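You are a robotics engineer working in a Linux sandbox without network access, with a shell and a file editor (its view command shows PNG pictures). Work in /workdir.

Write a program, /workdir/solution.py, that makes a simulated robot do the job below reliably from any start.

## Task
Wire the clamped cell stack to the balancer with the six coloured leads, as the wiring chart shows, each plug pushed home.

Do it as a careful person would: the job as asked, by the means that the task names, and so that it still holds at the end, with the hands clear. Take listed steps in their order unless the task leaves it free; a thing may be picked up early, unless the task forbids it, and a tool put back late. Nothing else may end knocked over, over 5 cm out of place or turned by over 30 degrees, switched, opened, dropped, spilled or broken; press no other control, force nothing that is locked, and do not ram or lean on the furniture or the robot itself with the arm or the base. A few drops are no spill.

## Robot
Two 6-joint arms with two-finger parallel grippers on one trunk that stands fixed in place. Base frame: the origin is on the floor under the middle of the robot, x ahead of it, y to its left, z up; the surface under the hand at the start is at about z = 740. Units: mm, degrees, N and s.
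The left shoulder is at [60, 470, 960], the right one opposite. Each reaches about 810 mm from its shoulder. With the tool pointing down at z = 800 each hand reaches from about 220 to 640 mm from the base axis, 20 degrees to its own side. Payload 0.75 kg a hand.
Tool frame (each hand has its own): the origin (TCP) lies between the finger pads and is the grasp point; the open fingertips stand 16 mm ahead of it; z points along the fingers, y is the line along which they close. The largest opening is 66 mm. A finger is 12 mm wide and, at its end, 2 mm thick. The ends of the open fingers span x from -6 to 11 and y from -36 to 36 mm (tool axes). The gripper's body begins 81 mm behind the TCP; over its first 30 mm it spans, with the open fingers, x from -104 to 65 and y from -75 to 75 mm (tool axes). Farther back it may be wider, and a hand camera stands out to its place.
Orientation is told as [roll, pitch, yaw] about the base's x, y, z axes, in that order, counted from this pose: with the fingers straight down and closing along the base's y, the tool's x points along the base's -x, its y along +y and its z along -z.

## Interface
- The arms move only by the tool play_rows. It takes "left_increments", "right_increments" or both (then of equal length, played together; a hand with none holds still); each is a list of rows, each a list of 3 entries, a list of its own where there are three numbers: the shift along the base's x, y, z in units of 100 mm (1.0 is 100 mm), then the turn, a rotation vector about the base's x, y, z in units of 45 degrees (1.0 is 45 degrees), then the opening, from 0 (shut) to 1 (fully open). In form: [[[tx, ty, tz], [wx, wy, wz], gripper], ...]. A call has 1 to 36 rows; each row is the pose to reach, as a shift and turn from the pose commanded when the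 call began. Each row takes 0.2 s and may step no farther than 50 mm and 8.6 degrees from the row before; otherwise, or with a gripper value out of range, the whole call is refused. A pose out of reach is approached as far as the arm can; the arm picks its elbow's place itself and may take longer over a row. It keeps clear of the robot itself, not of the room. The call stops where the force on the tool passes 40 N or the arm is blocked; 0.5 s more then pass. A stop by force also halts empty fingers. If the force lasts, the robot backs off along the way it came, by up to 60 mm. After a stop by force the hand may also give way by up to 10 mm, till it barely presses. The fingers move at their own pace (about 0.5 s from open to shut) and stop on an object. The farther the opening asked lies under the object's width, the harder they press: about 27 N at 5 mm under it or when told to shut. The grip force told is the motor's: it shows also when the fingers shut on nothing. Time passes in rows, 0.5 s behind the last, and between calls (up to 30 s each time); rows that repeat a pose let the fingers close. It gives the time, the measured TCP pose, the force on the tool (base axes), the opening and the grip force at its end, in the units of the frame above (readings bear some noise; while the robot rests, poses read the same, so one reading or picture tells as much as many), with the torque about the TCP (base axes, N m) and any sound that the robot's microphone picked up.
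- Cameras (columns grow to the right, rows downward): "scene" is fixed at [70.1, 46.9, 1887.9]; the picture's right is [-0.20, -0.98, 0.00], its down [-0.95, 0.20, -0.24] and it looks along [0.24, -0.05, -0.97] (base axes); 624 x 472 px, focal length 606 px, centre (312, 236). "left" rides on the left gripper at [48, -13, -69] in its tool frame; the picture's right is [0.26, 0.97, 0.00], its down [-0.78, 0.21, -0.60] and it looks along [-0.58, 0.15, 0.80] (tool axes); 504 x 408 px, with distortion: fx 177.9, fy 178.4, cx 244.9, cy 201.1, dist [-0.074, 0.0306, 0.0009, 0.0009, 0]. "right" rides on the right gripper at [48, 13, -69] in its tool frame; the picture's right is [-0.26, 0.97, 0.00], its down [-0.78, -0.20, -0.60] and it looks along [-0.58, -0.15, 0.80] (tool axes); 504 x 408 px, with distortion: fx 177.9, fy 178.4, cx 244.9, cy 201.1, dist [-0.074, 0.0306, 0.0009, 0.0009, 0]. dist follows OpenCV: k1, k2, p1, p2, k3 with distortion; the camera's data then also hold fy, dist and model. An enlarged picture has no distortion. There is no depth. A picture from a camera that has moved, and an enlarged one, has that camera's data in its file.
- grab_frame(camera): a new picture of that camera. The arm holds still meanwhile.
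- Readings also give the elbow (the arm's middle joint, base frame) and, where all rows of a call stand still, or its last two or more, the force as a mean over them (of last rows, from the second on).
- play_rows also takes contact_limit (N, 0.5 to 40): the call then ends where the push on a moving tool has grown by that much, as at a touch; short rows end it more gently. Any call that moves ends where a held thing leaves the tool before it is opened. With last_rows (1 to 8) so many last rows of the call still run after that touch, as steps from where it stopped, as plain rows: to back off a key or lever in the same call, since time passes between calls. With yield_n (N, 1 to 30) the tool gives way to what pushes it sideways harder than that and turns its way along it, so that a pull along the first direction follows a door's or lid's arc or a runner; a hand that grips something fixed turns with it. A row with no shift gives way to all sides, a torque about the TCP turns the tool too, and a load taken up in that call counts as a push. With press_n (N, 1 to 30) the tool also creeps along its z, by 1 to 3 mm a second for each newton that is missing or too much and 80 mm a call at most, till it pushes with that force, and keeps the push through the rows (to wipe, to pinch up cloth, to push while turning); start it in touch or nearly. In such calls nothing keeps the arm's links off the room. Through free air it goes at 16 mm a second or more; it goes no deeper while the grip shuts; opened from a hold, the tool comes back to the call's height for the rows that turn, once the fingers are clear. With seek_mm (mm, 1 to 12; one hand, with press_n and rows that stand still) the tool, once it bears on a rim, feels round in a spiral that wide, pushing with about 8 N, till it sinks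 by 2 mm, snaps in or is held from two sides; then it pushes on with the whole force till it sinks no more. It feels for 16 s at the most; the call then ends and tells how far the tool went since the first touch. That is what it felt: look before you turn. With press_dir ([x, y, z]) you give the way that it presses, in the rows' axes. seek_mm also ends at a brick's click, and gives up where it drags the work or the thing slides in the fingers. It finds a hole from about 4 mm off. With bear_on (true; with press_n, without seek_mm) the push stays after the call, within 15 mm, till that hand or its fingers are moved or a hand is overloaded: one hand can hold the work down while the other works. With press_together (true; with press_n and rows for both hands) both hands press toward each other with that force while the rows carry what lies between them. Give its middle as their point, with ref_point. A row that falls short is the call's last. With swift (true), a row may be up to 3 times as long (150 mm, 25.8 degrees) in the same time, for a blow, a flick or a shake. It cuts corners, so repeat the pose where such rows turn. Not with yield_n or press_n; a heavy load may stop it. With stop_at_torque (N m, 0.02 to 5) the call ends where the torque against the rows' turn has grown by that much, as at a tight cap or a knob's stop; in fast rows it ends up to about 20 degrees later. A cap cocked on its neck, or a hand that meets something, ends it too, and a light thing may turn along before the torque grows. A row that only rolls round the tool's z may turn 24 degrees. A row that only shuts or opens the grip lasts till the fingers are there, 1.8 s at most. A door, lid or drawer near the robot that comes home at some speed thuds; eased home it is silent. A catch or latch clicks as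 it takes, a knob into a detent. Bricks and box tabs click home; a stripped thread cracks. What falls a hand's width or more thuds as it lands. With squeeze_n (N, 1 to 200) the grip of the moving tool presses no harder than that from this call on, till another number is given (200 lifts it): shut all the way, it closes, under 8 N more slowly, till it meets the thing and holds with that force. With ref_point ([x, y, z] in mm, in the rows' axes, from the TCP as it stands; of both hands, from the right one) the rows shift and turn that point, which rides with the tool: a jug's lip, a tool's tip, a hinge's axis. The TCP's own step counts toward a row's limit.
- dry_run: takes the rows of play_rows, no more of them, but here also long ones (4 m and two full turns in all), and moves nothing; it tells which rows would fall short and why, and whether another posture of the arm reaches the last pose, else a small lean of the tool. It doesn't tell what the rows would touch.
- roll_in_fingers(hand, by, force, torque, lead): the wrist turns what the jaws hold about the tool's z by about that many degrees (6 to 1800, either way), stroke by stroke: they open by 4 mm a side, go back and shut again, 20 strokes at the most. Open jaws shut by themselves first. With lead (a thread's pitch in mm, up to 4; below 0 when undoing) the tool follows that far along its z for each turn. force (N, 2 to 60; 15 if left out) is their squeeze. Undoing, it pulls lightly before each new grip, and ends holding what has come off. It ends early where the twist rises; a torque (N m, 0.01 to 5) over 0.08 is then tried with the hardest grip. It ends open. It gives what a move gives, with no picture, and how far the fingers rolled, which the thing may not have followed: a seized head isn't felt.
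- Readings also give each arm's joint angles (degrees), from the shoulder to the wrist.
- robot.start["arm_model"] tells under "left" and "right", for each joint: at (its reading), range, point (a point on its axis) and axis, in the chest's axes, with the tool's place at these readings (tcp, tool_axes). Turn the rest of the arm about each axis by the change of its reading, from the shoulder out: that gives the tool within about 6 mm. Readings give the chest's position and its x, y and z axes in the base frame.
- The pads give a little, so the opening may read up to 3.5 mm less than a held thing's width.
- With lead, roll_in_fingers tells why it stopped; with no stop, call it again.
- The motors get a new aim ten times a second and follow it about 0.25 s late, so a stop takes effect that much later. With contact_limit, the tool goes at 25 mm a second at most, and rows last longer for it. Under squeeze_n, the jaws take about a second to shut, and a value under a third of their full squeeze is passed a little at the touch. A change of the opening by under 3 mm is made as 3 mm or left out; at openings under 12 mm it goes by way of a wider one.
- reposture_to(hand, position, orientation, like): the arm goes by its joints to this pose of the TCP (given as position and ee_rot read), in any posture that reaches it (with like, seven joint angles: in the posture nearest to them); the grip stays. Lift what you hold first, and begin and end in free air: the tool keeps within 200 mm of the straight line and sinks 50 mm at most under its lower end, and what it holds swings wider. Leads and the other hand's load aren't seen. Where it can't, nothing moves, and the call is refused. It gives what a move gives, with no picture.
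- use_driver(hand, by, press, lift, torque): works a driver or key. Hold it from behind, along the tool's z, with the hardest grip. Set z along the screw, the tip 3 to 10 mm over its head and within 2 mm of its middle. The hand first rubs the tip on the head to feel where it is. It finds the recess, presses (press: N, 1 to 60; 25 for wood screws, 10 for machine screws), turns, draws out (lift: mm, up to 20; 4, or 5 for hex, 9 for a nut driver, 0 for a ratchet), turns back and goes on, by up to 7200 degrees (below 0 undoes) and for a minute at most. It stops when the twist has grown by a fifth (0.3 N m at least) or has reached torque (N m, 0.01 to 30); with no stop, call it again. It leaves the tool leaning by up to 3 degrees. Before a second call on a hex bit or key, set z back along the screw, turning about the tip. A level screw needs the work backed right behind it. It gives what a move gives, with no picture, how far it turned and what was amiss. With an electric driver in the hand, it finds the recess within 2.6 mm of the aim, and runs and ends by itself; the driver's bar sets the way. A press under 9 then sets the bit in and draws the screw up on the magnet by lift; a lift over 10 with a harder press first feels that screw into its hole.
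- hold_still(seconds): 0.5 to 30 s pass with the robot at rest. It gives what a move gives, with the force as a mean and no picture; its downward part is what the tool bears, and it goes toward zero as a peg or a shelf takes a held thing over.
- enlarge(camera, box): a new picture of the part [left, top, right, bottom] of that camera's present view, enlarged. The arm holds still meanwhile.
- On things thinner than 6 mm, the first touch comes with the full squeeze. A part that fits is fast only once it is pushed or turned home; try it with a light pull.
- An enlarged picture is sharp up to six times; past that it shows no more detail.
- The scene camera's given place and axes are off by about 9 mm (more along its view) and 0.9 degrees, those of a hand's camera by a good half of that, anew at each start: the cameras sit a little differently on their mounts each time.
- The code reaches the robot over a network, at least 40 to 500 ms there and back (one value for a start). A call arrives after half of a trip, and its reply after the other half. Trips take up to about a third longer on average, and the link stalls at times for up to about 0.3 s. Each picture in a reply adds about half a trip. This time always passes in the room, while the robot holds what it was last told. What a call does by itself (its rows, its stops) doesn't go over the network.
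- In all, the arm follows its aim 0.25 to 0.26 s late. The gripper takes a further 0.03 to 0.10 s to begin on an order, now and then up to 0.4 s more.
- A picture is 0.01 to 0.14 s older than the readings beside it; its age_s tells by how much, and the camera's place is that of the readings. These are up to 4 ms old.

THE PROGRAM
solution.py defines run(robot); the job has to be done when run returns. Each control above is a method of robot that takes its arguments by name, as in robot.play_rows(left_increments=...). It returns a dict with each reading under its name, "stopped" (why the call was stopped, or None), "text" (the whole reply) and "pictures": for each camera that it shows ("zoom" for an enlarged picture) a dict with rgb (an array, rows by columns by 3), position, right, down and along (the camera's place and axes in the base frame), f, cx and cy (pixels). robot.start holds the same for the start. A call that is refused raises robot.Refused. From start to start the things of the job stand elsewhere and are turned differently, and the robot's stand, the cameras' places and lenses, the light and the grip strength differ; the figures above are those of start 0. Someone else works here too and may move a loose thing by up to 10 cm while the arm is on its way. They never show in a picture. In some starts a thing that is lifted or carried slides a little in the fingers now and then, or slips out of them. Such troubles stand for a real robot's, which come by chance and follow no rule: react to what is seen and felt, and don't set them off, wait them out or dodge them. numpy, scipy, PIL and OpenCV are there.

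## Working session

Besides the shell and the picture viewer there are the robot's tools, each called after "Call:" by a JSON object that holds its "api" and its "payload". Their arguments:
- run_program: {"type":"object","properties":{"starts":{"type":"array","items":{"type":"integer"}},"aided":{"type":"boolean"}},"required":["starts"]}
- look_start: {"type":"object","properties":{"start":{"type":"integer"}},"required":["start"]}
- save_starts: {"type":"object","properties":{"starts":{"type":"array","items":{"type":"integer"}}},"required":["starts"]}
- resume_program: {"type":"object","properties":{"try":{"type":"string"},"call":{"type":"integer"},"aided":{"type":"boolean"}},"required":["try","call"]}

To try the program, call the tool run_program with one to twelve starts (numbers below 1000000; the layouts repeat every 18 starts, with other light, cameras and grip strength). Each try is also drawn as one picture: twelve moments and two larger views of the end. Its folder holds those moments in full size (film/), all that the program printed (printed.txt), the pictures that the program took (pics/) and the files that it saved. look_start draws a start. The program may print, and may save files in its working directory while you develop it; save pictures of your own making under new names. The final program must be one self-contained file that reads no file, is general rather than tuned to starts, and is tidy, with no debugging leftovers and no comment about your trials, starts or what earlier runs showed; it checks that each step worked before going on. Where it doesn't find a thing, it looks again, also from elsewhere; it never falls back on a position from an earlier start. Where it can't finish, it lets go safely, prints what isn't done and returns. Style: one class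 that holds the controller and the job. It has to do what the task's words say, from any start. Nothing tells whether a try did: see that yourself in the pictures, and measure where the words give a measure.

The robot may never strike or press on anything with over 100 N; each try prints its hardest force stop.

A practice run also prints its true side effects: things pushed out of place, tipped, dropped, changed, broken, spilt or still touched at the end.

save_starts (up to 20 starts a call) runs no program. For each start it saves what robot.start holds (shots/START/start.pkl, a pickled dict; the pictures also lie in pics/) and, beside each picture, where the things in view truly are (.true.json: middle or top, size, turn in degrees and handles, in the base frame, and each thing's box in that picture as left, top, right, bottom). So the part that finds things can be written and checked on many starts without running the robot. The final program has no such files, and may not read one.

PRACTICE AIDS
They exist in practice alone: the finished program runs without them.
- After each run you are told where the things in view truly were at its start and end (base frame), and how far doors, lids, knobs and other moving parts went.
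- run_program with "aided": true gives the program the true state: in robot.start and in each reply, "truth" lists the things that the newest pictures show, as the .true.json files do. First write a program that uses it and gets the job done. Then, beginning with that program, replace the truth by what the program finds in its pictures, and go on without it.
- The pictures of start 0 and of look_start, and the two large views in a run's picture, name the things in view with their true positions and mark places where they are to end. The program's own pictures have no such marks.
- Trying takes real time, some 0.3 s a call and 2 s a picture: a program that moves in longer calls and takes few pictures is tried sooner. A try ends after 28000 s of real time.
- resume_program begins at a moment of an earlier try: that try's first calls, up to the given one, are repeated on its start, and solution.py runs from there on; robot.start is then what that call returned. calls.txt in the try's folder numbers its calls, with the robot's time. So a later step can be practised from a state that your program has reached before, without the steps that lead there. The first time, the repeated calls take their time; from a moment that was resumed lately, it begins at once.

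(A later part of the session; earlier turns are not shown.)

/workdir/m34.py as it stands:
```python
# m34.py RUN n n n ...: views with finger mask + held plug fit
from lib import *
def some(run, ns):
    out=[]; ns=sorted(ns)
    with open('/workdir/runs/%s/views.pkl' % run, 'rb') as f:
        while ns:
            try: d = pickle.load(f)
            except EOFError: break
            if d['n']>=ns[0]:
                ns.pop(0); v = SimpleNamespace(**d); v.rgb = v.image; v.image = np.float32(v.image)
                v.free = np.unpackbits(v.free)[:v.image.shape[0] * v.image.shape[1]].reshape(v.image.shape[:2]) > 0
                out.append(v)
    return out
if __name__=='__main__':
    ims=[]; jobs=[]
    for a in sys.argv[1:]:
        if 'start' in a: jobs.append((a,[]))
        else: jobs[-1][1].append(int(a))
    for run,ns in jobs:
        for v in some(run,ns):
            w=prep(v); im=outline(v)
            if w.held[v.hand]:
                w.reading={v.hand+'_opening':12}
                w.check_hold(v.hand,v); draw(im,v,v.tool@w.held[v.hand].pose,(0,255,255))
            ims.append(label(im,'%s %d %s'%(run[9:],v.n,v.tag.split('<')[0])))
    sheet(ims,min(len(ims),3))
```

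```bash
cd /workdir; cat src/g_insert.py src/h_job.py
```

```text
    # ---- inserting ----

    def insertion(self, hand, socket, held, avoid=()):
        """Cost and pose of the best way to stand a plug, held like that, in a socket."""
        foot, best, spheres = self.socket(socket), (np.inf, None), hand_spheres(hand, BODY_WIDTH + 8)
        others = [self.socket(name) for name in self.plugged]
        for azimuth in range(0, 360, 15):
            home = frame(-Z, heading(azimuth), foot + PLUG_FACE * Z)
            tool = home @ inverse(held)
            cost = self.reach_cost(hand, (tool, shift(HOVER * Z) @ tool), BODY_WIDTH + 8)
            if cost < best[0]:
                eye, centres = apply(tool, self.mount[hand][:3, 3]) + 28 * Z, apply(tool, spheres[:, :3])
                for other in others:
                    cost += 12 * (segment_distance(other + np.outer((10, 25, 40), Z), eye, foot).min() < 17)
                    cost += 0.25 * max(15 - (segment_distance(centres, other, other + 90 * Z) - spheres[:, 3]).min(), 0)
                cost += abs(backward(hand, tool)[3]) / 15 + sum(20 * (tried[:3, 0] @ home[:3, 0] > 0.9) for tried in avoid)
                if cost < best[0]:
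                    best = cost, home
        return best

    def well_held(self, hand, slack=0):
        """Whether the plug sits in the fingers so that they can push it home."""
        load = self.held[hand]
        grip = inverse(load.pose)
        corner = apply(grip, (-2, 0, 17.5))
        return (grip[2, 0] > 0 and grip[2, 2] > 0.6 - 0.08 * slack and corner[0] < slack - 2.7
                and abs(corner[2] + 3) < 8 + 2 * slack and abs(self.reading[hand + '_opening'] - BODY_WIDTH) < 2
                and self.insertion(hand, socket_of(load.colour, hand), load.pose)[1] is not None)

    def find_mouth(self, view, socket):
        """Where a view shows a socket's mouth, or None."""
        key, point = SOCKETS[socket]
        panel = self.panel[key]
        for reach in (4, 1.5):
            middle = fit_disc(view, panel, point, reach)
            if middle is None:
                return None
            panel = panel @ shift(middle - point)
        return locate_disc(view, apply(panel, point))

    def sight_socket(self, hand, socket, guess):
        """Looks at the held plug and the socket together; gives the socket's mouth, or the guess where it is hidden."""
        view = self.look(hand, (guess + 2 * apply(self.tool(hand) @ self.held[hand].pose, 10 * Z)) / 3, 2.7)
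        self.check_hold(hand, view)
        mouth = self.find_mouth(view, socket)
        return guess if mouth is None else mouth

    def tip(self, hand):
        return apply(self.tool(hand) @ self.held[hand].pose, PLUG_TIP * Z)

    def lower(self, hand, mouth, heights, tolerance):
        return self.approach(hand, apply(self.held[hand].pose, PLUG_TIP * Z), mouth, -Z, heights, tolerance)

    def come_over(self, hand, socket, pose):
        """Brings the held plug to a tool pose over its socket; tells whether it got there.

        A lead's second end comes down from outside its row of sockets, so that the slack falls clear of the other row.
        """
        if self.loose_count(self.held[hand].colour) < 2:
            for share in (3.6, 2.4, 1.2):
                aside = shift(share * SOCKETS[socket][1][0] * X + 90 * Z) @ pose
                if self.reach_cost(hand, [aside], BODY_WIDTH + 8) < np.inf:
                    if not (self.travel(hand, backward(hand, aside), TETHERED_SPEED)
                            and self.follow({hand: self.path_through(hand, [backward(hand, pose)])}, TETHERED_SPEED)):
                        return False
                    break
        return self.go(hand, pose, 4, TETHERED_SPEED) and self.holds(hand)

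    def sweep(self, hand):
        """Circles the pin low over the socket, wider and wider, to push away cables that would get under the plug."""
        radii = np.r_[np.linspace(4, 20, 17), np.full(9, 20), 14, 7, 0]
        self.play({hand: [(radius * heading(36 * k) - 3 * (radius > 7) * Z, np.zeros(3)) for k, radius in enumerate(radii)]})
        self.step(hand, 20 * Z)

    def thread(self, hand, socket, home, sweep):
        """Sets the held plug's pin into the socket's mouth; gives that mouth, or None if the pin did not go in.

        A push makes the soft arm slide away from its shoulder, so the pin lands a little short and circles there.
        """
        load = self.held[hand]
        if not self.come_over(hand, socket, shift(HOVER * Z) @ home @ inverse(load.pose)):
            return None
        mouth = self.sight_socket(hand, socket, self.socket(socket))
        short = heading(bearing(shoulder(hand) - mouth))
        self.settle(hand, frame(-Z, home[:3, 0], mouth + (PLUG_TIP + 32) * Z) @ inverse(load.pose), 1)
        if sweep:
            self.lower(hand, mouth, (22, 12, 6, 3), 1.5)
            self.sweep(hand)
        self.lower(hand, mouth + short, (22, 15, 10, 7), 1.5)
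        mouth = self.sight_socket(hand, socket, mouth)
        if not (self.holds(hand) and self.well_held(hand, 1.5)):
            return None
        self.lower(hand, mouth + 1.3 * short, (4, 2.5), 0.6)
        self.step(hand, -4 * Z, speed=2.5)
        middle = 1.5 * short
        for attempt in range(5):
            circle = [(middle + 3 * heading(angle), np.zeros(3)) for angle in range(0, 721, 45)]
            self.play({hand: circle + [(middle, np.zeros(3))]}, press_n=5, press_dir=[0, 0, -1])
            if not self.holds(hand):
                break
            if mouth[2] - self.tip(hand)[2] > 5:
                return mouth
            if attempt % 2:
                mouth = self.sight_socket(hand, socket, mouth)
            middle = np.clip(1.5 * (mouth - self.tip(hand)), -5, 5) * [1, 1, 0]
        return None

    def press(self, hand, force, rows):
        """Pushes straight down (or pulls up, with a force below 0), giving way sideways."""
        self.play({hand: [STILL] * rows}, press_n=abs(force), press_dir=[0, 0, -float(np.sign(force))], yield_n=1)

    def rock(self, hand, force, mouth, upright, sway=0):
        """Like press, while the plug rocks about the socket's mouth and the upright tool pose, so that it cannot bind.

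        sway widens the rocking about the line along which the fingers close.
        """
        pose = self.tool(hand)
        back = 1.3 * np.clip(turn_between(pose, upright), -5, 5) * [1, 1, 0]
        rounds = [2.5 * heading(45 * k) + sway * (heading(45 * k) @ pose[:3, 1]) * pose[:3, 1] for k in range(1, 17)]
        turns = [min(k / 3, 1) * (back + turn) for k, turn in enumerate(rounds, 1)] + [back] * 2
        self.play({hand: [(np.zeros(3), turn) for turn in turns]}, press_n=abs(force), yield_n=1,
                  press_dir=[0, 0, -float(np.sign(force))], ref_point=[float(v) for v in mouth - pose[:3, 3]])

    def press_home(self, hand, mouth, forces):
        """Pushes the threaded plug down, harder and harder, till it snaps in or the fingers slide along it."""
        self.press(hand, 12, 5)
        if self.holds(hand):
            tilt = np.degrees(np.cross((self.tool(hand) @ self.held[hand].pose)[:3, 2], -Z))
            upright = nudge(np.r_[tilt / 2, 0, 0, 0]) @ self.tool(hand)
            for count, force in enumerate(forces):
                if self.holds(hand) and not self.snapped and mouth[2] - self.tip(hand)[2] < PLUG_TIP - PLUG_FACE + 3:
                    self.rock(hand, force, mouth, upright, min(1.5 * count, 3))
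        self.press(hand, 1, 8)

    def draw_out(self, hand, socket):
        """Pulls the held plug up till it is clear of the socket; tells whether it is."""
        mouth, upright = self.socket(socket), self.tool(hand)
        for force in (10, 14, 18, 22):
            if self.holds(hand) and self.tip(hand)[2] < mouth[2] + 5:
                self.rock(hand, -force, mouth, upright)
        return self.holds(hand) and self.tip(hand)[2] > mouth[2] + 5

    def release(self, hand):
        """Lets go of a plug that stands in its socket and takes the hand out of the way."""
        self.let_go(hand, 22, 25)
        self.back_out(hand)
        self.park(hand)

    def connect(self, hand):
        """Brings the held plug home in its socket and lets it go; tells whether it stands there now."""
        colour = self.held[hand].colour
        socket = socket_of(colour, hand)
        tried = self.tried[socket]
        for attempt in range(2):
            if not (self.ready(hand, 1) if attempt else self.well_held(hand, 1)):
                break
            home = self.insertion(hand, socket, self.held[hand].pose, tried[-1:])[1]
            self.snapped = False
            mouth = self.thread(hand, socket, home, sweep=bool(tried))
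            tried.append(home)
            if mouth is not None:
                self.press_home(hand, mouth, (15, 18, 18, 21, 24)[:3 + (len(tried) - 1) // 2])
            if not self.snapped and (self.draw_out(hand, socket) or mouth is None):
                self.step(hand, HOVER * Z, speed=TETHERED_SPEED)
                continue
            self.plugged[socket] = SimpleNamespace(colour=colour, pose=home, pushed=False)
            self.release(hand)
            if self.snapped or not self.unplug(hand, socket):
                return True
        return False

    # ---- checking and mending ----

    def seat_gap(self, view, socket):
        """How far a view shows a plug above its seat, or None where it does not show it."""
        plug, mouth = self.plugged[socket], self.find_mouth(view, socket)
        if mouth is None:
            return None
        fits = [fit_plug(view, plug.colour, rigid(plug.pose[:3, :3], mouth + (PLUG_FACE + gap) * Z), (1, 1, 6, 0.2, 0.2, 3))
                for gap in (0, 5, 10)]
        fit = max(fits, key=lambda fit: fit.body * fit.match)
        gap = fit.pose[2, 3] - PLUG_FACE - mouth[2]
        return gap if fit.body > 0.38 and fit.match > 0.6 and -2.5 < gap < 14 else None

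    def inspect(self, hand):
        """Looks at this hand's panel from several sides; gives the gap under each plug, or None if it was not seen."""
        gaps = {socket_of(colour, hand): [] for colour in WIRING if socket_of(colour, hand) in self.plugged}
        target = self.panel['stack' if hand == 'left' else 'balancer'][:3, 3] + PLUG_FACE * Z
        self.park(OTHER[hand])
        for azimuth in (115, 150, 200, 70, 240):
            view = self.look_from_above(hand, target, 310, 4.5, heading(azimuth * SIDE[hand]))
            for socket, seen in gaps.items():
                gap = view and self.seat_gap(view, socket)
                if gap is not None:
                    seen.append(gap)
        return {socket: np.median(seen) if seen else None for socket, seen in gaps.items()}

    def regrip(self, hand, socket, gap=0):
        """Takes hold again of a plug in its socket, or feels that the socket is empty; tells whether the hand has it."""
        plug = self.plugged[socket]
        pose = shift(gap * Z) @ plug.pose
        if not self.holds(OTHER[hand]):
            self.park(OTHER[hand])
        for opening, spare in ((22, 0), (28, 5)):
            self.opening[hand], self.felt_nothing = opening, False
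            if self.go(hand, pose @ AIR_GRIP @ shift(-HOVER * Z)) and self.grasp(hand, plug.colour, pose, AIR_GRIP, spare):
                return True
            self.back_out(hand)
        if self.felt_nothing:
            del self.plugged[socket]
        return False

    def unplug(self, hand, socket):
        """Takes a plug out of its socket again, so that it can be put in anew; tells whether the socket is empty."""
        if self.regrip(hand, socket):
            if self.draw_out(hand, socket):
                del self.plugged[socket]
                self.step(hand, HOVER * Z, speed=TETHERED_SPEED)
            else:
                self.release(hand)
        return socket not in self.plugged

    def mend(self, hand):
        """Inspects this hand's panel; tells whether all was well.

        A plug that stands out or cannot be seen gets another push. One that still stands out is put in anew.
        """
        well = True
        for socket, gap in self.inspect(hand).items():
            plug = self.plugged.get(socket)
            if plug and not plug.pushed and (gap is None or gap > 1):
                if self.regrip(hand, socket, gap or 0):
                    self.snapped, plug.pushed = False, True
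                    self.press_home(hand, self.socket(socket), (15, 18))
                    self.release(hand)
                well = False
            elif plug and gap is not None and gap > 1.6:
                self.unplug(hand, socket)
                self.wire(plug.colour)
                well = False
        self.park(hand)
        return well

    # ---- the job ----

    def refind(self, colour, last):
        """Looks for the loose plugs of a lead: where one was last, then all over the table."""
        side = 1 if last[1] > self.panel['stack'][1, 3] else -1
        return self.search([colour], [(last, np.zeros(3))] + self.survey_places(side) + self.survey_places(-side))

    def fetch(self, colour):
        """Takes the lead up by one of its plugs; tells whether a hand has it."""
        ways, last = self.ways(colour), self.panel['stack'][:3, 3]
        for _ in range(8):
            if not self.lying[colour]:
                self.refind(colour, last)
            plan = self.plan(self.lying[colour], ways)
            if plan is None:
                return False
            last = plan.plug.pose[:3, 3]
            plan = self.aim(plan, ways)
            if plan and self.pick(plan) and self.hoist(plan.hand, apply(plan.plug.pose, -100 * Z)):
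                return True
        return False

    def stand_by(self):
        """Brings both held plugs high up on their own sides, so that the cable hangs clear of the panels."""
        goals = {hand: self.level_posture(hand, self.panel['stack'][:3, 3] + (-60, 175 * SIDE[hand] - 105, 210))[1]
                 for hand in SIDE}
        self.follow({hand: self.path_through(hand, [q]) for hand, q in goals.items() if q is not None}, TETHERED_SPEED)
        return self.holds('left') and self.holds('right')

    def change_over(self, hand):
        """The other hand takes over holding the lead up, while this one lowers its plug and lets it hang."""
        other = OTHER[hand]
        if self.holds(hand) and self.holds(other) and self.stand_by():
            end, postures = self.meeting_point(other)
            low = self.level_posture(hand, end + 20 * Z + 40 * unit((shoulder(hand) - end) * [1, 1, 0]))[1]
            paths = {other: self.hoist_path(other, postures), hand: self.path_through(hand, [] if low is None else [low])}
            if self.follow(paths, TETHERED_SPEED) or self.holds(other):
                self.let_go(hand, 45)

    def ready(self, hand, slack=0.5):
        return self.check_hold(hand) and self.well_held(hand, slack)

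    def wire(self, colour):
        """Takes the next step for a lead, again and again, till both its ends are in."""
        for _ in range(20):
            holders = [hand for hand in SIDE if self.holds(hand)]
            done = [hand for hand in SIDE if socket_of(colour, hand) in self.plugged]
            if len(done) == 2:
                break
            if done:
                hand, other = OTHER[done[0]], done[0]
                if not (self.holds(hand) and self.connect(hand)):
                    if not self.unplug(other, socket_of(colour, other)):
                        break
                    self.change_over(hand)
            elif not holders:
                if not self.fetch(colour):
                    break
            elif len(holders) == 1:
                self.offer(holders[0])
                if not self.catch(OTHER[holders[0]]) and self.holds(holders[0]):
                    self.lay_down(holders[0])
            elif self.stand_by():
                unfit = [hand for hand in SIDE if not self.ready(hand)]
                if unfit:
                    self.change_over(unfit[0])
                elif not self.connect('left'):
                    self.change_over('left')
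        self.empty_hands()

    def empty_hands(self):
        """Lays down what the hands still hold and takes them out of the way."""
        if self.holds('left') and self.holds('right'):
            self.change_over('right')
        for hand in SIDE:
            if self.holds(hand):
                self.lay_down(hand)
        for hand in SIDE:
            self.park(hand)

    def work(self):
        """Wires all leads and checks their seats, in as many rounds as it takes; tells whether all is well."""
        self.calibrate()
        self.search(WIRING, self.survey_places(1)[:2] + self.survey_places(-1)[:3])
        for _ in range(6):
            for colour in WIRING:
                self.wire(colour)
            if all([self.mend(hand) for hand in SIDE]) and len(self.plugged) == len(SOCKETS):
                return True
        return False

    def run(self):
        try:
            if self.work():
                print('All six leads are wired as the chart shows and were seen to sit home.')
                return
        except (RuntimeError, self.robot.Refused) as error:
            print('Stopped:', error)
            self.empty_hands()
        print('Not done:', ', '.join(name for name in SOCKETS if name not in self.plugged) or 'a plug may not be home')
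```

```bash
cd /workdir; cat src/b_disc.py src/c_plug.py
```

```text
def project(view, points):
    """Pixels of base-frame points in a view."""
    p = apply(view.to_camera, points)
    return view.centre + view.focal * p[..., :2] / np.maximum(p[..., 2:], 1)


def sample(image, pixels):
    pixels = np.asarray(pixels, np.float32)
    return cv2.remap(image, pixels[..., 0], pixels[..., 1], cv2.INTER_LINEAR, borderMode=cv2.BORDER_REPLICATE)


def visible(view, pixels):
    """Which pixels lie in the picture and are not hidden by the fingers."""
    u, v = np.moveaxis(np.round(pixels).astype(int), -1, 0)
    rows, columns = view.free.shape
    inside = (u > 0) & (v > 0) & (u < columns - 1) & (v < rows - 1)
    return inside & view.free[np.clip(v, 0, rows - 1), np.clip(u, 0, columns - 1)]


def finger_mask(view, mount, opening):
    """True where the picture is not covered by the hand's own fingers."""
    sections = [(17.5, -2, 7.5, 0, 2.5), (-32, -22, 18.5, 4, 24), (-48, -28, 27, 6, 27)]
    rings = [[(x, y + opening / 2, z) for x in (x0, x1) for y in (y0, y1)] for z, x0, x1, y0, y1 in sections]
    covered = np.zeros(view.image.shape[:2], np.uint8)
    for sign, k in itertools.product((1, -1), (0, 1)):
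        p = apply(inverse(mount), np.array(rings[k] + rings[k + 1]) * [1, sign, 1])
        pixels = view.centre + view.focal * p[:, :2] / np.maximum(p[:, 2:], 1)
        cv2.fillConvexPoly(covered, cv2.convexHull(np.round(pixels).astype(np.int32)), 1)
    return cv2.distanceTransform(1 - covered, cv2.DIST_L2, 3) > view.focal * 0.012


def socket_points(panel):
    return np.array([SOCKETS[name][1] for name in PANELS[panel].names])


def ring_response(patch):
    """How much each place of a top view (1 mm a pixel) looks like the middle of a socket's disc."""
    patch = cv2.GaussianBlur(patch, (0, 0), 0.8)
    gx, gy = cv2.Sobel(patch, cv2.CV_32F, 1, 0) / 8, cv2.Sobel(patch, cv2.CV_32F, 0, 1) / 8
    strength = (gx * gx + gy * gy).sum(2) + 40
    y, x = np.mgrid[-14:15, -14:15]
    r = np.hypot(x, y) + 1e-6
    ring = np.exp(-0.5 * (r - DISC_RADIUS) ** 2)
    ring = ring / ring.sum() / r ** 2
    return (cv2.filter2D((gx * gx - gy * gy).sum(2) / strength, -1, np.float32(ring * (x * x - y * y)))
            + cv2.filter2D((2 * gx * gy).sum(2) / strength, -1, np.float32(ring * 2 * x * y)))


def match_discs(view, pose, points, span):
    """Rough pixels of a panel's discs within span of where pose puts them, and which were seen."""
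    half = (points[0, :2] + span + 20).astype(int)
    x, y = np.mgrid[-half[0]:half[0] + 1, -half[1]:half[1] + 1]
    pixels = project(view, apply(pose, np.stack([x, y, 0 * x], -1)))
    response = ring_response(sample(view.image, pixels)) * visible(view, pixels)
    tolerant = ndimage.maximum_filter(response, 7)
    best, cells = -np.inf, None
    for scale, angle in itertools.product((0.92, 0.96, 1, 1.04, 1.08), range(-9, 10, 3)):
        corners = np.round(scale * apply(spin(2, angle), points)[:, :2]).astype(int) + half - span
        total = sum(tolerant[i:i + 2 * span + 1, j:j + 2 * span + 1] for i, j in corners)
        if total.max() > best:
            best, cells = total.max(), corners + np.unravel_index(total.argmax(), total.shape)
    for cell in cells:
        low = np.maximum(cell - 5, 0)
        window = response[low[0]:cell[0] + 6, low[1]:cell[1] + 6]
        cell[:] = low + np.unravel_index(window.argmax(), window.shape)
    return pixels[cells[:, 0], cells[:, 1]], response[cells[:, 0], cells[:, 1]] > 0.3


def fit_disc(view, pose, point, reach):
    """Middle of the disc near a point of the panel, in the panel's frame, or None."""
    rays = np.array([heading(a) for a in range(0, 360, 6)])
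    radii = np.arange(DISC_RADIUS - reach - 1, DISC_RADIUS + reach + 1.01, 0.1)
    pixels = project(view, apply(pose, point + rays[:, None] * radii[:, None]))
    slope = ndimage.gaussian_filter1d(sample(view.image, pixels).sum(2), 2.5, axis=1, order=1)[:, 8:-8]
    peak = slope.argmax(1)
    good = visible(view, pixels).all(1) & (slope.max(1) > 4) & (peak > 0) & (peak < slope.shape[1] - 1)
    offsets, design, weights = radii[8:-8][peak] - DISC_RADIUS, np.c_[rays[:, :2], np.ones(len(rays))], good * 1.0
    for tolerance in (1.5, 0.8, 0.5, 0.3, 0.25, 0.25):
        fit = np.linalg.solve(design.T * weights @ design + np.diag([1e-3, 1e-3, 1]), design.T * weights @ offsets)
        weights = good * np.exp(-0.5 * ((offsets - design @ fit) / tolerance) ** 2)
    return point + [fit[0], fit[1], 0] if weights.sum() > 24 else None


def locate_disc(view, middle):
    """Middle of the level disc that is seen at that point, with the distance that its size tells; or None."""
    rim = DISC_RADIUS * np.array([heading(a) for a in range(0, 360, 4)])
    scale, move = view.focal / np.linalg.norm(middle - view.camera[:3, 3]), np.zeros(3)
    for span in (0.8, 0.5, 0.4):
        pixels = project(view, middle + move + rim)
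        normals = (np.roll(pixels, -1, 0) - np.roll(pixels, 1, 0)) @ [[0, 1], [-1, 0]]
        normals /= np.linalg.norm(normals, axis=1)[:, None]
        offsets = np.linspace(-1, 1, 33)[:, None] * max(span * scale, 2)
        lines = pixels + offsets[..., None] * normals
        slope = (sample(view.smooth, lines + 0.6 * normals) - sample(view.smooth, lines - 0.6 * normals)).sum(2)
        crest = np.maximum(slope - 0.7 * slope.max(0), 1e-9)
        edges = pixels + ((crest * offsets).sum(0) / crest.sum(0))[:, None] * normals
        good = (slope.max(0) > 12) & visible(view, pixels)

        def residual(v):
            return np.r_[((project(view, middle + v + rim) - edges) * normals).sum(1)[good] / scale / 0.08, v / 2.5]
        fit = least_squares(residual, move, loss='cauchy')
        move = fit.x
    return middle + move if (np.abs(fit.fun[:-3]) < 1).sum() > 35 else None


def fit_points(view, pose, points, pixels, noise):
    """The pose near the given one that puts the points on the pixels, and the error left."""
    def residual(v):
        return np.r_[(project(view, apply(pose @ nudge(v), points)) - pixels).ravel() / noise, v[:3] / 6, v[3:] / 40]
    fit = least_squares(residual, np.zeros(6), loss='soft_l1')
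    return pose @ nudge(fit.x), noise * np.sqrt(np.mean(fit.fun[:-6] ** 2))


def find_panel(view, panel, pose, span):
    """Pose of a socket panel as this view shows it, with the discs seen and their pixels, or None."""
    points = socket_points(panel)
    pixels, seen = match_discs(view, pose, points, span)
    for reach, noise in ((2.5, 1.5), (1.5, 0.3), (1.5, 0.3), (None, 0.3)):
        if seen.sum() < 4:
            return None
        pose, error = fit_points(view, pose, points[seen], pixels[seen], noise)
        if reach:
            middles = [fit_disc(view, pose, point, reach) for point in points]
            seen = np.array([middle is not None for middle in middles])
            pixels = project(view, apply(pose, [p if m is None else m for p, m in zip(points, middles)]))
    return (pose, points[seen], pixels[seen]) if error < 0.3 else None


def tint_maps(view, grey):
    """Adds to a view its brightness and, for each tint, how surely a pixel has it."""
    view.smooth = cv2.GaussianBlur(view.image, (0, 0), 0.7)
    logs = np.log(view.smooth / np.float32(grey) + 0.04)
    view.light = logs[..., 1]
    chroma = logs[..., ::2] - logs[..., 1:2]
    distances = []
    for tint, least, most in TINTS.values():
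        tint = np.float32(tint)
        share = np.clip(chroma @ tint / (tint @ tint), least, most)
        distances.append(((chroma - share[..., None] * tint) ** 2).sum(2))
    likely = np.exp((np.min(distances, 0) - distances) / (2 * 0.06 ** 2))
    view.tint = dict(zip(TINTS, np.float32(likely / likely.sum(0))))
    bright = np.clip((view.light + 0.3) / 0.2, 0, 1)
    view.tint['white'] = view.tint['neutral'] * bright
    view.tint['black'] = view.tint['neutral'] * (1 - bright) + view.tint['mat'] * np.clip((-1 - view.light) / 0.3, 0, 1)
    view.tint['dark'] = (view.tint['neutral'] + view.tint['mat']) * np.clip((-0.55 - view.light) / 0.25, 0, 1)


def plug_parts():
    """Corner points of the plug's convex parts: pin, body and strain relief."""
    circle = np.array([heading(a) for a in range(0, 360, 15)])
    pin, relief = (np.vstack([r * circle + z * Z for r, z in rings])
                   for rings in (((1.95, PLUG_FACE), (1.95, 30), (1, PLUG_TIP)), ((4.5, -PLUG_FACE), (2.8, PLUG_TAIL))))
    ball = np.array([unit(v) for v in itertools.product(range(-3, 4), repeat=3) if 3 in np.abs(v)])
    core = np.array([PLUG_HALF, PLUG_HALF, PLUG_FACE]) - PLUG_BEVEL
    return pin, PLUG_BEVEL * ball + np.where(ball < 0, -1, 1) * core, relief


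PLUG_PARTS = plug_parts()


def plug_outline(view, pose):
    """Points of the plug's outline in its own frame, their outward normals in the picture, and which are the pin's."""
    hulls = []
    for part in PLUG_PARTS:
        pixels = np.float32(project(view, apply(pose, part)))
        order = cv2.convexHull(pixels, returnPoints=False)[:, 0]
        hulls.append((part[order], pixels[order]))
    scale = view.focal / apart(pose, view.camera)
    points, normals, on_pin = [], [], []
    for k, (corners, pixels) in enumerate(hulls):
        corners, pixels = np.vstack([corners, corners[:1]]), np.vstack([pixels, pixels[:1]])
        length = np.r_[0, np.cumsum(np.linalg.norm(np.diff(pixels, axis=0), axis=1))]
        for mark in np.arange(0, length[-1], scale * (0.6 if k == 0 else 0.9)):
            i = np.searchsorted(length, mark, 'right') - 1
            share = (mark - length[i]) / (length[i + 1] - length[i])
            point, pixel = (a[i] + share * (a[i + 1] - a[i]) for a in (corners, pixels))
            covered = any(cv2.pointPolygonTest(other, (float(pixel[0]), float(pixel[1])), True) > -0.7 * scale
                          for j, (_, other) in enumerate(hulls) if j != k)
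            if not covered and point[2] > PLUG_TAIL + 0.5:
                edge = unit(pixels[i + 1] - pixels[i])
                points.append(point)
                normals.append((edge[1], -edge[0]))
                on_pin.append(k == 0)
    return np.array(points), np.array(normals), np.array(on_pin), scale


def edge_evidence(view, colour, inner, outer, on_pin):
    """How well pairs of pixels, just inside and outside the outline, fit a plug of that colour."""
    own = view.tint['neutral' if colour in ('black', 'white') else colour]
    inside, outside = (np.where(on_pin, sample(view.tint['brass'], p), sample(own, p)) for p in (inner, outer))
    rise = np.clip((sample(view.light, outer) - sample(view.light, inner)) / 0.4, -1, 1)
    evidence = inside * (1 - outside * (1 - 0.45 * np.abs(rise)))
    if colour == 'black':
        evidence = np.where(on_pin, evidence, np.maximum(0.4 * evidence, rise * sample(view.tint['dark'], inner)))
    return evidence * visible(view, outer)


def search_plug(view, colour, guess, spread, trials):
    """How well, and by which move of about that spread, the guessed plug's outline can be put on the picture."""
    points, normals, on_pin, scale = plug_outline(view, guess)
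    points, normals, on_pin = points[::2], normals[::2], on_pin[::2]
    random, best = np.random.default_rng(0), np.zeros(6)
    for width, gap in ((1.2, 1.8), (0.5, 1.3), (0.2, 0.9)):
        moves = np.vstack([best, best + random.normal(size=(trials, 6)) * spread * width])
        moved = points @ Rotation.from_rotvec(moves[:, :3], degrees=True).as_matrix().transpose(0, 2, 1)
        pixels = project(view, apply(guess, moved + moves[:, None, 3:]))
        step = normals * np.where(on_pin, min(gap, 1.3), gap)[:, None] * scale
        score = edge_evidence(view, colour, pixels - step, pixels + step, on_pin).mean(1)
        score -= 0.002 * ((moves / spread) ** 2).sum(1)
        best = moves[np.argmax(score)]
    return score.max(), best


def plug_edges(view, colour, pose, span, sharp):
    """Where the plug's edges lie within span of its outline at that pose: by their colours, or sharply by the slope."""
    points, normals, on_pin, scale = plug_outline(view, pose)
    offsets = np.linspace(-1, 1, 33)[:, None] * max(span, 1.3 / scale)
    pixels = project(view, apply(pose, points))
    lines, step = pixels + offsets[..., None] * scale * normals, normals * max(0.5 * scale, 1.1)
    evidence = edge_evidence(view, colour, lines - step, lines + step, on_pin)
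    belief = evidence.max(0)
    weights = belief * (belief > 0.2) / max(0.4, 0.8 / scale)
    if sharp:
        evidence = np.linalg.norm(sample(view.smooth, lines + 0.6 * normals) - sample(view.smooth, lines - 0.6 * normals), axis=2)
        weights = np.clip(evidence.max(0) / 12, 0, 1) * (belief > 0.1) / max(0.09, 0.4 / scale)
    crest = np.maximum(evidence - 0.7 * evidence.max(0), 1e-9) * np.exp(-0.5 * (offsets / offsets[-1]) ** 2)
    edges = pixels + ((crest * offsets).sum(0) / crest.sum(0) * scale)[:, None] * normals
    shown = visible(view, pixels)
    seen = [(belief[part & shown] > 0.3).sum() / max((part & shown).sum(), 0.3 * part.sum(), 1) for part in (~on_pin, on_pin)]
    return points, edges, normals * (weights / scale)[:, None], seen


def fit_plug(view, colour, guess, spread, reach=1.0, trials=600):
    """Fits the plug's outline to a view.

    spread is the expected error of the guess (three turns, three shifts, in the plug's frame); the search goes
    reach times as far. Gives the pose, the shares of the body's and the pin's outline that were seen, and the
    share of the edges that it matches closely.
    """
    spread = np.array(spread, float)
    best = search_plug(view, colour, guess, spread * reach, trials)[1]
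    for span, sharp in ((2.0, False), (1.2, False), (0.8, False), (0.7, True), (0.5, True), (0.4, True), (0.4, True)):
        points, edges, gauges, (body, pin) = plug_edges(view, colour, guess @ nudge(best), span, sharp)

        def residual(v):
            errors = ((project(view, apply(guess @ nudge(v), points)) - edges) * gauges).sum(1)
            return np.r_[np.sign(errors) * np.sqrt(np.log1p(errors ** 2)), v / spread]
        best = least_squares(residual, best, x_scale=spread, max_nfev=8).x
    used = gauges.any(1)
    match = np.exp(-residual(best)[:-6][used] ** 2).sum() / max(used.sum(), 1)
    return SimpleNamespace(pose=guess @ nudge(best), body=body, pin=pin, match=match)


def plug_templates(angle):
    """Top-view filters (1 mm a pixel) for a plug's own colour and for its brass pin."""
    x, y = np.mgrid[-35:36, -35:36]
    along, across = x * heading(angle)[0] + y * heading(angle)[1], np.abs(y * heading(angle)[0] - x * heading(angle)[1])

    def zone(first, last, near, far):
        inside = (along > first) & (along < last) & (across >= near) & (across < far)
        return np.float32(inside / inside.sum())
    body = (0.8 * zone(-14, 14, 0, 5) + 0.2 * zone(-27, -17, 0, 2.5) - 0.4 * zone(-14, 14, 10, 13)
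            - 0.5 * zone(21, 31, 0, 7) - 0.3 * zone(-30, -22, 7.5, 11))
    return body, zone(19, 30, 0, 2) - zone(19, 30, 4, 7)


def spot_plugs(view, colour, plane, size):
    """Likely poses of plugs of a colour that lie in the x-y plane of a pose, within size of its origin."""
    x, y = np.mgrid[-size:size + 1, -size:size + 1]
    places = np.stack([x, y, 0 * x], -1)
    pixels = project(view, apply(plane, places))
    own, brass = (sample(view.tint[name], pixels) * np.float32(visible(view, pixels)) for name in (colour, 'brass'))
    seeds = (cv2.blur(own, (9, 9)) > 0.75) & ndimage.maximum_filter(cv2.blur(brass, (3, 3)) > 0.5, 61)
    angles, poses = np.arange(0, 360, 10), []
    templates = [plug_templates(angle) for angle in angles] if seeds.any() else []
    for extent in ndimage.find_objects(ndimage.label(ndimage.maximum_filter(seeds, 15))[0]):
        window = tuple(slice(max(part.start - 30, 0), part.stop + 30) for part in extent)
        scores = np.array([cv2.filter2D(own[window], -1, body, borderType=cv2.BORDER_CONSTANT)
                           + 0.6 * np.minimum(cv2.filter2D(brass[window], -1, pin, borderType=cv2.BORDER_CONSTANT), 0.6)
                           for body, pin in templates])
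        score = scores.max(0) * seeds[window]
        while score.max() > 0.7:
            i, j = np.unravel_index(score.argmax(), score.shape)
            poses.append((score.max(), frame(heading(angles[scores[:, i, j].argmax()]), Z, places[window][i, j])))
            score[segment_distance(places[window], *apply(poses[-1][1], [-22 * Z, 16 * Z])) < 10] = 0
    return [plane @ pose for _, pose in sorted(poses, key=lambda item: -item[0])[:5]]


def drop_background(view, background):
    """Takes out of a view's tints all that an earlier view from the same place showed as well."""
    pixels = np.dstack(np.indices(view.light.shape)[::-1])
    rays = np.dstack([(pixels - view.centre) / view.focal, np.ones(view.light.shape)])
    before, near = sample(background.smooth, project(background, apply(view.camera, 400 * rays))), np.ones((3, 3), np.uint8)
    change = np.maximum(view.smooth - cv2.dilate(before, near), cv2.erode(before, near) - view.smooth).max(2)
    new = cv2.dilate(cv2.morphologyEx(np.uint8(change > 9), cv2.MORPH_OPEN, near), near, iterations=3)
    view.tint = {name: tint * new for name, tint in view.tint.items()}


def find_hanging_plug(view, colour, guess, size):
    """Pose of the plug that a view shows hanging within size of the guess, however it is tilted; or None."""
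    eye, spread, guesses = view.camera[:3, 3], np.array([4, 12, 15, 9, 1.5, 2.5]), [guess]
    for flat in spot_plugs(view, colour, frame(eye - guess[:3, 3], Z, guess[:3, 3]), size):
        guesses += [rigid(flat[:3, :3], eye + scale * (flat[:3, 3] - eye)) @ spin(1, pitch)
                    for pitch, scale in itertools.product((0, -25, 25, -50, 50), (0.87, 1, 1.15))]
    rough = [(*search_plug(view, colour, pose, spread, 300), pose) for pose in guesses if pose[2, 2] < 0]
    fits = [fit_plug(view, colour, pose @ nudge(move), 2 * spread, 0.3)
            for _, move, pose in sorted(rough, key=lambda item: -item[0])[:6]]
    fits = [fit for fit in fits if fit.body > 0.6 and fit.pin > 0.5 and fit.match > 0.4 and fit.pose[2, 2] < -0.2]
    return max(fits, key=lambda fit: fit.match * (2 * fit.body + fit.pin)).pose if fits else None


def silhouette(view, solids, margin):
    """Mask of the pixels that these convex solids cover, widened by a margin in pixels."""
    covered = np.zeros(view.image.shape[:2], np.uint8)
    for corners in solids:
        pixels = np.clip(project(view, corners), -2e4, 2e4)
        cv2.fillConvexPoly(covered, cv2.convexHull(np.round(pixels).astype(np.int32)), 1)
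    return cv2.distanceTransform(1 - covered, cv2.DIST_L2, 3) <= margin
```

```bash
cd /workdir; cat src/dev.py src/x10.py; cat tmp/ed.py; cat lib.py; ls; ls runs 2>/dev/null | tail -5; cat lg.sh
```

```text
# ======== development hooks (not part of the final program) ========
import pickle, time, os, traceback
np.set_printoptions(precision=2, suppress=True, linewidth=220)
OUT = open('out.txt', 'w'); LOG = []; CALLS = [0]
def P(*a): print(*a, file=OUT, flush=True)
STATE = ('opening', 'offsets', 'mount', 'panel', 'table', 'lying', 'plugged', 'held')
class Spy:
    def __init__(s, robot): s._r = robot; s.start = robot.start; s.Refused = robot.Refused; s.truth = robot.start.get('truth'); s.n = 0
    def __getattr__(s, k):
        f = getattr(s._r, k)
        def g(**kw):
            r = f(**kw); s.n += 1; s.truth = r.get('truth') or s.truth; s.last = r
            with open('calls.pkl', 'ab') as fh: pickle.dump((s.n, k, kw, {a: b for a, b in r.items() if a not in ('pictures',)}), fh)
            if r.get('stopped'): P('   [%d] STOP' % s.n, r['stopped'][:110])
            for l in r.get('text', '').split('\n'):
                if 'heard' in l: P('   [%d]' % s.n, l)
            if (r.get('stopped') or 'pop' in r.get('text', '')) and getattr(Spy, 'w', None) and Spy.shots < 14 and len(Spy.w.panel) == 2:
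                Spy.shots += 1; overview(Spy.w, 'stop')
            return r
        return g
Spy.shots = 0
_look = Wirer.look
def look(self, hand, target, zoom):
    import sys
    v = _look(self, hand, target, zoom)
    d = {k: x for k, x in vars(v).items() if k not in ('tint', 'light', 'smooth')}; d['image'] = v.image.astype(np.uint8); d['free'] = np.packbits(v.free); d['n'] = self.robot.n
    d['tag'] = sys._getframe(1).f_code.co_name + '<' + sys._getframe(2).f_code.co_name; d['truth'] = self.robot.truth; d['target'] = np.array(target)
    d['state'] = pickle.dumps({k: v for k, v in vars(self).items() if k not in ('robot', 'reading', 'lens')}); d['tools'] = {h: self.tool(h) for h in SIDE}
    d['open'] = self.reading[hand + '_opening']
    with open('views.pkl', 'ab') as f: pickle.dump(d, f)
    v.n = self.robot.n
    return v
Wirer.look = look
def mark(w, name):
    P('MARK', name, 'call', w.robot.n, 't', w.reading['time_s'])
    pickle.dump({k: v for k, v in vars(w).items() if k not in ('robot', 'reading')}, open('state_%d.pkl' % w.robot.n, 'wb'))
def resume(robot, path):
    spy = Spy(robot); w = Wirer.__new__(Wirer); w.robot = spy
    vars(w).update(pickle.load(open('/workdir/runs/' + path, 'rb')))
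    spy.n = int(path.split('state_')[1][:-4])
    w.reading = spy.hold_still(seconds=0.5)
    return w
def resume_view(robot, run, n):
    import glob
    spy = Spy(robot); w = Wirer.__new__(Wirer); w.robot = spy
    vars(w).update(pickle.load(open(sorted(glob.glob('/workdir/runs/%s/state_*.pkl' % run))[0], 'rb')))
    with open('/workdir/runs/%s/views.pkl' % run, 'rb') as f:
        while True:
            d = pickle.load(f)
            if d['n'] >= n: break
    vars(w).update(pickle.loads(d['state'])); spy.n = n
    vars(w).setdefault('tried', {s: [] for s in SOCKETS})
    w.reading = spy.hold_still(seconds=0.5)
    return w
def say(w, h, tag=''):
    T = w.tool(h); r = w.reading
    P('  [%d]' % w.robot.n, tag, 't', r['time_s'], T[:3, 3], 'F', r[h + '_force'], 'op', r[h + '_opening'], r[h + '_gripper_force'], 'q', w.joints(h).round(0))
def trace(name, fmt=None):
    f = getattr(Wirer, name)
    def g(self, *a, **k):
        n0 = self.robot.n; t0 = time.process_time(); r = f(self, *a, **k)
        try: txt = fmt(self, a, r) if fmt else ''
        except Exception as e: txt = 'fmt ' + repr(e)
        P('[%d-%d] %s%s -> %s %s' % (n0, self.robot.n, name, [x for x in a if isinstance(x, str)], r if isinstance(r, (bool, str, np.bool_, type(None))) else '*', txt))
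        return r
    setattr(Wirer, name, g)
def lean_of(G): return np.degrees(np.arctan2(G[2, 2], -G[0, 2]))
def showplan(w, p): return p and 'c%.0f %s op%d lean%.0f st%.0f at %s az%.0f lit%d' % (p.cost, p.hand, p.opening, lean_of(p.grip), apply(p.grip, (-2, 0, 17.5))[2], (p.plug.pose[:3, 3] - w.panel['stack'][:3, 3]).round(0), bearing(p.plug.pose[:3, 2]), len(p.plug.litter))
def showhold(w, h):
    L = w.held[h]
    if not L: return 'empty'
    G = inverse(L.pose); return 'lean%.1f corner%s yaw%.1f roll%.1f op%.1f' % (lean_of(G), apply(G, (-2, 0, 17.5)).round(1), np.degrees(L.pose[1, 2]), np.degrees(L.pose[1, 0]), w.reading[h + '_opening'])
trace('aim', lambda w, a, r: showplan(w, r))
trace('close_on', lambda w, a, r: 'op %.1f miss %s' % (w.reading[a[0] + '_opening'], (inverse(a[1]) @ w.tool(a[0]))[:3, 3].round(1)))
trace('approach', lambda w, a, r: 'err %s' % (apply(w.tool(a[0]), a[1]) - a[2]).round(1))
trace('check_hold', lambda w, a, r: showhold(w, a[0]))
trace('sight_socket', lambda w, a, r: '%s %s tip-m %s' % ('HIDDEN' if r is a[2] else '', (r - w.socket(a[1])).round(1), (w.tip(a[0]) - r).round(1)))
_thread = Wirer.thread
def thread(w, h, s, home, sweep):
    n0 = w.robot.n; r = _thread(w, h, s, home, sweep)
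    if w.holds(h): P('[%d-%d] thread' % (n0, w.robot.n), s, r is not None, 'az%.0f q%s tip %s tilt %s' % (bearing(home[:3, 0]), w.joints(h).round(0), (w.tip(h) - w.socket(s)).round(1), np.degrees((w.tool(h) @ w.held[h].pose)[:2, 2]).round(1)), showhold(w, h)[:32])
    return r
Wirer.thread = thread
trace('press_home', lambda w, a, r: '%s z %.1f' % (w.snapped, (w.tip(a[0]) - a[1])[2])); trace('sweep'); trace('face_cable')
trace('rock', lambda w, a, r: '%s z %.1f' % (a[1], (w.tip(a[0]) - a[2])[2]))
trace('back_out', lambda w, a, r: 'z %.0f tool_z %s' % (w.tool(a[0])[2, 3] - w.table, w.tool(a[0])[:3, 2]))
trace('inspect', lambda w, a, r: str({k: v and round(float(v), 1) for k, v in r.items()}))
trace('regrip'); trace('mend')
trace('meeting_point', lambda w, a, r: str((r[0] - w.panel['stack'][:3, 3]).round(0)))
for n in ('hoist', 'catch', 'wire', 'fetch', 'connect', 'change_over', 'unplug', 'lay_down', 'draw_out', 'offer', 'refind'): trace(n)
_flp = find_hanging_plug
def find_hanging_plug(view, colour, guess, size):
    r = _flp(view, colour, guess, size)
    P('    [%d] hanging%d' % (view.n, size), None if r is None else '%s tilt %.0f' % ((r[:3, 3] - guess[:3, 3]).round(0), np.degrees(np.arccos(-r[2, 2]))))
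    return r
def overview(w, tag):
    v = w.robot.enlarge(camera='scene', box=box_of(w))['pictures']['zoom']['rgb']
    cv2.imwrite('ov_%04d_%s.png' % (w.robot.n, tag), v[..., ::-1])
def box_of(w):
    p = w.scene
    c = apply(inverse(frame(p['along'], p['right'], p['position'])), w.panel['stack'][:3, 3] + (0, -100, -20))
    u = np.array([p['cx'], p['cy']]) + p['f'] * c[:2] / c[2]; h = np.array([150, 113.])
    return [float(x) for x in np.r_[u - h, u + h]]

def report(w, tag):
    overview(w, tag); out = []
    plugs = [t for t in w.robot.truth or [] if 'plug' in t['name']]
    for c, ends in WIRING.items():
        for s in ends:
            d = [np.array(t['centre']) - w.socket(s) - 15 * Z for t in plugs if c in t['name']]
            d = min(d, key=np.linalg.norm) if d else None
            out.append('%s:%s' % (s, '?' if d is None else '%.0f' % d[2] if np.hypot(*d[:2]) < 12 else '-'))
    P('TRUE', tag, 'call', w.robot.n, 't', w.reading['time_s'], ' '.join(out)); return ' '.join(out)
def run(robot):
    try: main(robot)
    except Exception as e:
        P(traceback.format_exc()); print('CRASH', repr(e)[:150])
_wire = Wirer.wire
def wire(w, c):
    n = w.robot.n; _wire(w, c)
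    if w.robot.n > n: overview(w, c); P('DONE', c, w.robot.n, 't', w.reading['time_s'], [s for s in WIRING[c] if s in w.plugged])
Wirer.wire = wire
def main(robot):
    w = Spy.w = Wirer(Spy(robot)); w.scene = robot.start['pictures']['scene']
    w.run(); overview(w, 'end')
def sub(path, old, new, count=1):
    path='/workdir/src/'+path; s=open(path).read(); assert old in s, (path, old); open(path,'w').write(s.replace(old,new,count))
def between(path, a, b, new):
    path='/workdir/src/'+path; s=open(path).read(); i=s.index(a); j=s.index(b,i) if b else len(s); open(path,'w').write(s[:i]+new+s[j:])
import pickle, sys, glob
src = ''.join(open(f).read() for f in sorted(glob.glob('/workdir/src/[a-h]_*.py')))
exec(src)
np.set_printoptions(precision=2, suppress=True, linewidth=220)
def views(run):
    out = []
    with open('/workdir/runs/%s/views.pkl' % run, 'rb') as f:
        while True:
            try: d = pickle.load(f)
            except EOFError: break
            v = SimpleNamespace(**d); v.rgb = v.image; v.image = np.float32(v.image)
            v.free = np.unpackbits(v.free)[:v.image.shape[0] * v.image.shape[1]].reshape(v.image.shape[:2]) > 0
            out.append(v)
    return out
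def wirer(v):
    w = Wirer.__new__(Wirer); vars(w).update(pickle.loads(v.state)); return w
def sheet(ims, cols, path='/workdir/tmp/a.png', scale=1.0):
    ims = [np.uint8(np.clip(i, 0, 255)) for i in ims]; ims = [np.dstack([i] * 3) if i.ndim == 2 else i for i in ims]
    if scale != 1: ims = [cv2.resize(i, None, fx=scale, fy=scale, interpolation=cv2.INTER_AREA) for i in ims]
    h = max(i.shape[0] for i in ims); w = max(i.shape[1] for i in ims)
    S = np.zeros((h * ((len(ims) + cols - 1) // cols), w * cols, 3), np.uint8)
    for k, i in enumerate(ims): S[k // cols * h:k // cols * h + i.shape[0], k % cols * w:k % cols * w + i.shape[1]] = i
    cv2.imwrite(path, S[..., ::-1])
def label(im, t):
    im = np.ascontiguousarray(np.uint8(np.clip(im, 0, 255))); cv2.putText(im, str(t), (4, 16), 0, .55, (255, 0, 255), 2); return im
def outline(v):
    im = v.rgb.copy(); e = v.free ^ ndimage.binary_erosion(v.free, border_value=1); im[e] = (255, 0, 255); return im
def greys(V, w):
    G = {}
    for h in SIDE:
        R = []
        for v in V:
            if v.hand == h and 'calibrate' in v.tag and np.linalg.norm(v.target - w.panel['stack'][:3, 3]) < 40:
                w.place_camera(v); gx, gy = np.mgrid[-40:40:4, -60:60:4]; px = project(v, apply(w.panel['stack'], np.stack([gx, gy, 0 * gx], -1)))
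                R.append(np.median(sample(v.image, px)[visible(v, px)], 0))
        G[h] = np.median(R, 0)
    return G
def draw(im, v, pose, col=(255, 0, 255)):
    pts = plug_outline(v, pose)[0]
    for p in project(v, apply(pose, pts)): cv2.circle(im, tuple(np.int32(np.round(p * 8))), 6, col, -1, cv2.LINE_AA, 3)

def calls(run):
    out = {}
    with open('/workdir/runs/%s/calls.pkl' % run, 'rb') as f:
        while True:
            try: n, k, kw, r = pickle.load(f)
            except EOFError: break
            out[n] = (k, kw, r)
    return out
def prep(v):
    w = wirer(v); tint_maps(v, w.grey[v.hand]); return w
__pycache__
cal0.py
devlib.py
e1.py
e10.py
e11.py
e2.py
e3.py
e4.py
e5.py
e6.py
e7.py
e8.py
e9.py
lg.sh
lib.py
m1.py
m10.py
m11.py
m12.py
m13.py
m14.py
m15.py
m16.py
m17.py
m18.py
m19.py
m2.py
m20.py
m21.py
m22.py
m23.py
m24.py
m25.py
m26.py
m27.py
m28.py
m29.py
m3.py
m30.py
m31.py
m32.py
m33.py
m34.py
m35.py
m36.py
m37.py
m38.py
m39.py
m4.py
m40.py
m41.py
m5.py
m6.py
m7.py
m8.py
m9.py
mk.sh
mk2.sh
mode.py
pics
runs
sheet.py
shots
show.py
solution.py
src
src_bak1
src_bak2
src_bak3
src_old_handover
start0
tipl.py
tmp
vis0.py
039_start107
039_start108
039_start109
039_start110
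039_start111
#!/bin/bash
# lg.sh RUN [lo hi]: condensed log
awk -v lo=${2:-0} -v hi=${3:-99999} '{ if (match($0, /\[[0-9]+/)) n = substr($0, RSTART + 1, RLENGTH - 1) + 0; if ($1 == "thread") n = last; last = n; if (n >= lo && n <= hi) print }' runs/$1/out.txt | grep -v "approach\|press\[\|meeting_point\|offer\[" | grep -v "check_hold.*True\|sight_socket.*\*" | cut -c1-${W:-150} | sed 's/stopped in row//; s/the force on the tool passed its limit/FORCE/; s/(the readings.*//'
```

```bash
cd /workdir; cat m37.py m38.py m41.py m26.py; ls runs | sed 's/_start.*//' | uniq -c | tail -12
```

```text
from lib import *
for run in sorted(glob.glob('runs/%s_*'%sys.argv[1])):
    D={h:[] for h in SIDE}
    with open(run+'/views.pkl','rb') as f:
        for i in range(70):
            try: d=pickle.load(f)
            except EOFError: break
            m=inverse(d['tools'][d['hand']])@d['tool']
            D[d['hand']].append(np.r_[m[:3,3],Rotation.from_matrix(m[:3,:3]).as_rotvec(degrees=True)])
    print(run[5:],*['%s med %s sd %s'%(h[0],np.median(D[h],0).round(1),np.std(D[h],0).round(1)) for h in SIDE])
from lib import *
for run in sorted(glob.glob('runs/%s_*'%sys.argv[1])):
    D={h:[] for h in SIDE}
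    with open(run+'/views.pkl','rb') as f:
        for i in range(110):
            try: d=pickle.load(f)
            except EOFError: break
            A=d['tools'][d['hand']]; B=d['tool']
            D[d['hand']].append((A[:3,:3],B[:3,3]-A[:3,3],turn_between(A,B),d['n']))
    o=run[9:]
    for h in SIDE:
        M=np.vstack([np.c_[np.eye(3),R] for R,_,_,_ in D[h]]); y=np.concatenate([e for _,e,_,_ in D[h]])
        x=np.linalg.lstsq(M,y,rcond=None)[0]
        o+=' | %s base%s tool%s res %.2f rot %s sd %.2f'%(h[0],x[:3].round(1),x[3:].round(1),np.std(y-M@x),np.mean([t for _,_,t,_ in D[h]],0).round(2),np.std([t for _,_,t,_ in D[h]],0).mean())
    print(o)
C=calls('039_start100')
print([ (k,list(r.keys())) for n,(k,kw,r) in C.items() if k=='enlarge'][0]); print([r['text'] for n,(k,kw,r) in C.items() if k=='enlarge'][0])
from m34 import *
orders={'rb':['red','blue','black','green','white','yellow'],'br':['blue','red','black','green','white','yellow']}
for run in sorted(glob.glob('runs/03[39]_*')):
    run=run[5:]; v=some(run,[72])[0]; w=wirer(v)
    o='%4s bal(%3.0f %4.0f %3.0f)'%(run[9:],*w.panel['balancer'][:2,3],bearing(w.panel['balancer'][:3,0]))
    w.plugged={}
    for c in orders['rb']:
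        for h in SIDE:
            s=socket_of(c,h); cost,home=w.insertion(h,s,inverse(AIR_GRIP)); w.plugged[s]=1
            o+=' %s:%4.0f/%2.0f'%(s,bearing(home[:3,0]),cost) if home is not None else ' %s:None'%s
    print(o)
# per-socket statistics from logs
import sys,glob,re,collections
rows=collections.defaultdict(list)
for f in sorted(glob.glob('runs/%s_*/out.txt'%sys.argv[1])):
    st=f.split('start')[1].split('/')[0]; L=open(f).read().split('MARK end')[0].split('\n')
    for i,l in enumerate(L):
        m=re.match(r'\[(\d+)-(\d+)\] thread (\S+) (\w+) az(\S+).*tip \[(.*?)\] tilt \[(.*?)\]',l)
        if m:
            lv=[];res='-'
            for k in L[i+1:]:
                if ' rock' in k: lv.append(k.split('None ')[1].split()[0])
                if 'press_home' in k: res='' if 'True' in k else '!FAIL'; break
                if 'draw_out' in k or ' thread' in k: break
            t=[float(x) for x in m[7].split()]; tl=(t[0]**2+t[1]**2)**.5
            rows[m[3]].append('%s:az%s%s%s%s'%(st,m[5],'/t%.0f'%tl if tl>3.5 else '','/'+lv[-1] if lv and lv[-1]!='15' and m[4]=='True' else '',res if m[4]=='True' else '!miss'))
for s,r in rows.items(): print(s,' '.join(r))
      8 028
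      8 029
      1 030
      1 031
      2 032
     12 033
      1 034
      1 035
      1 036
      1 037
      1 038
     12 039
```

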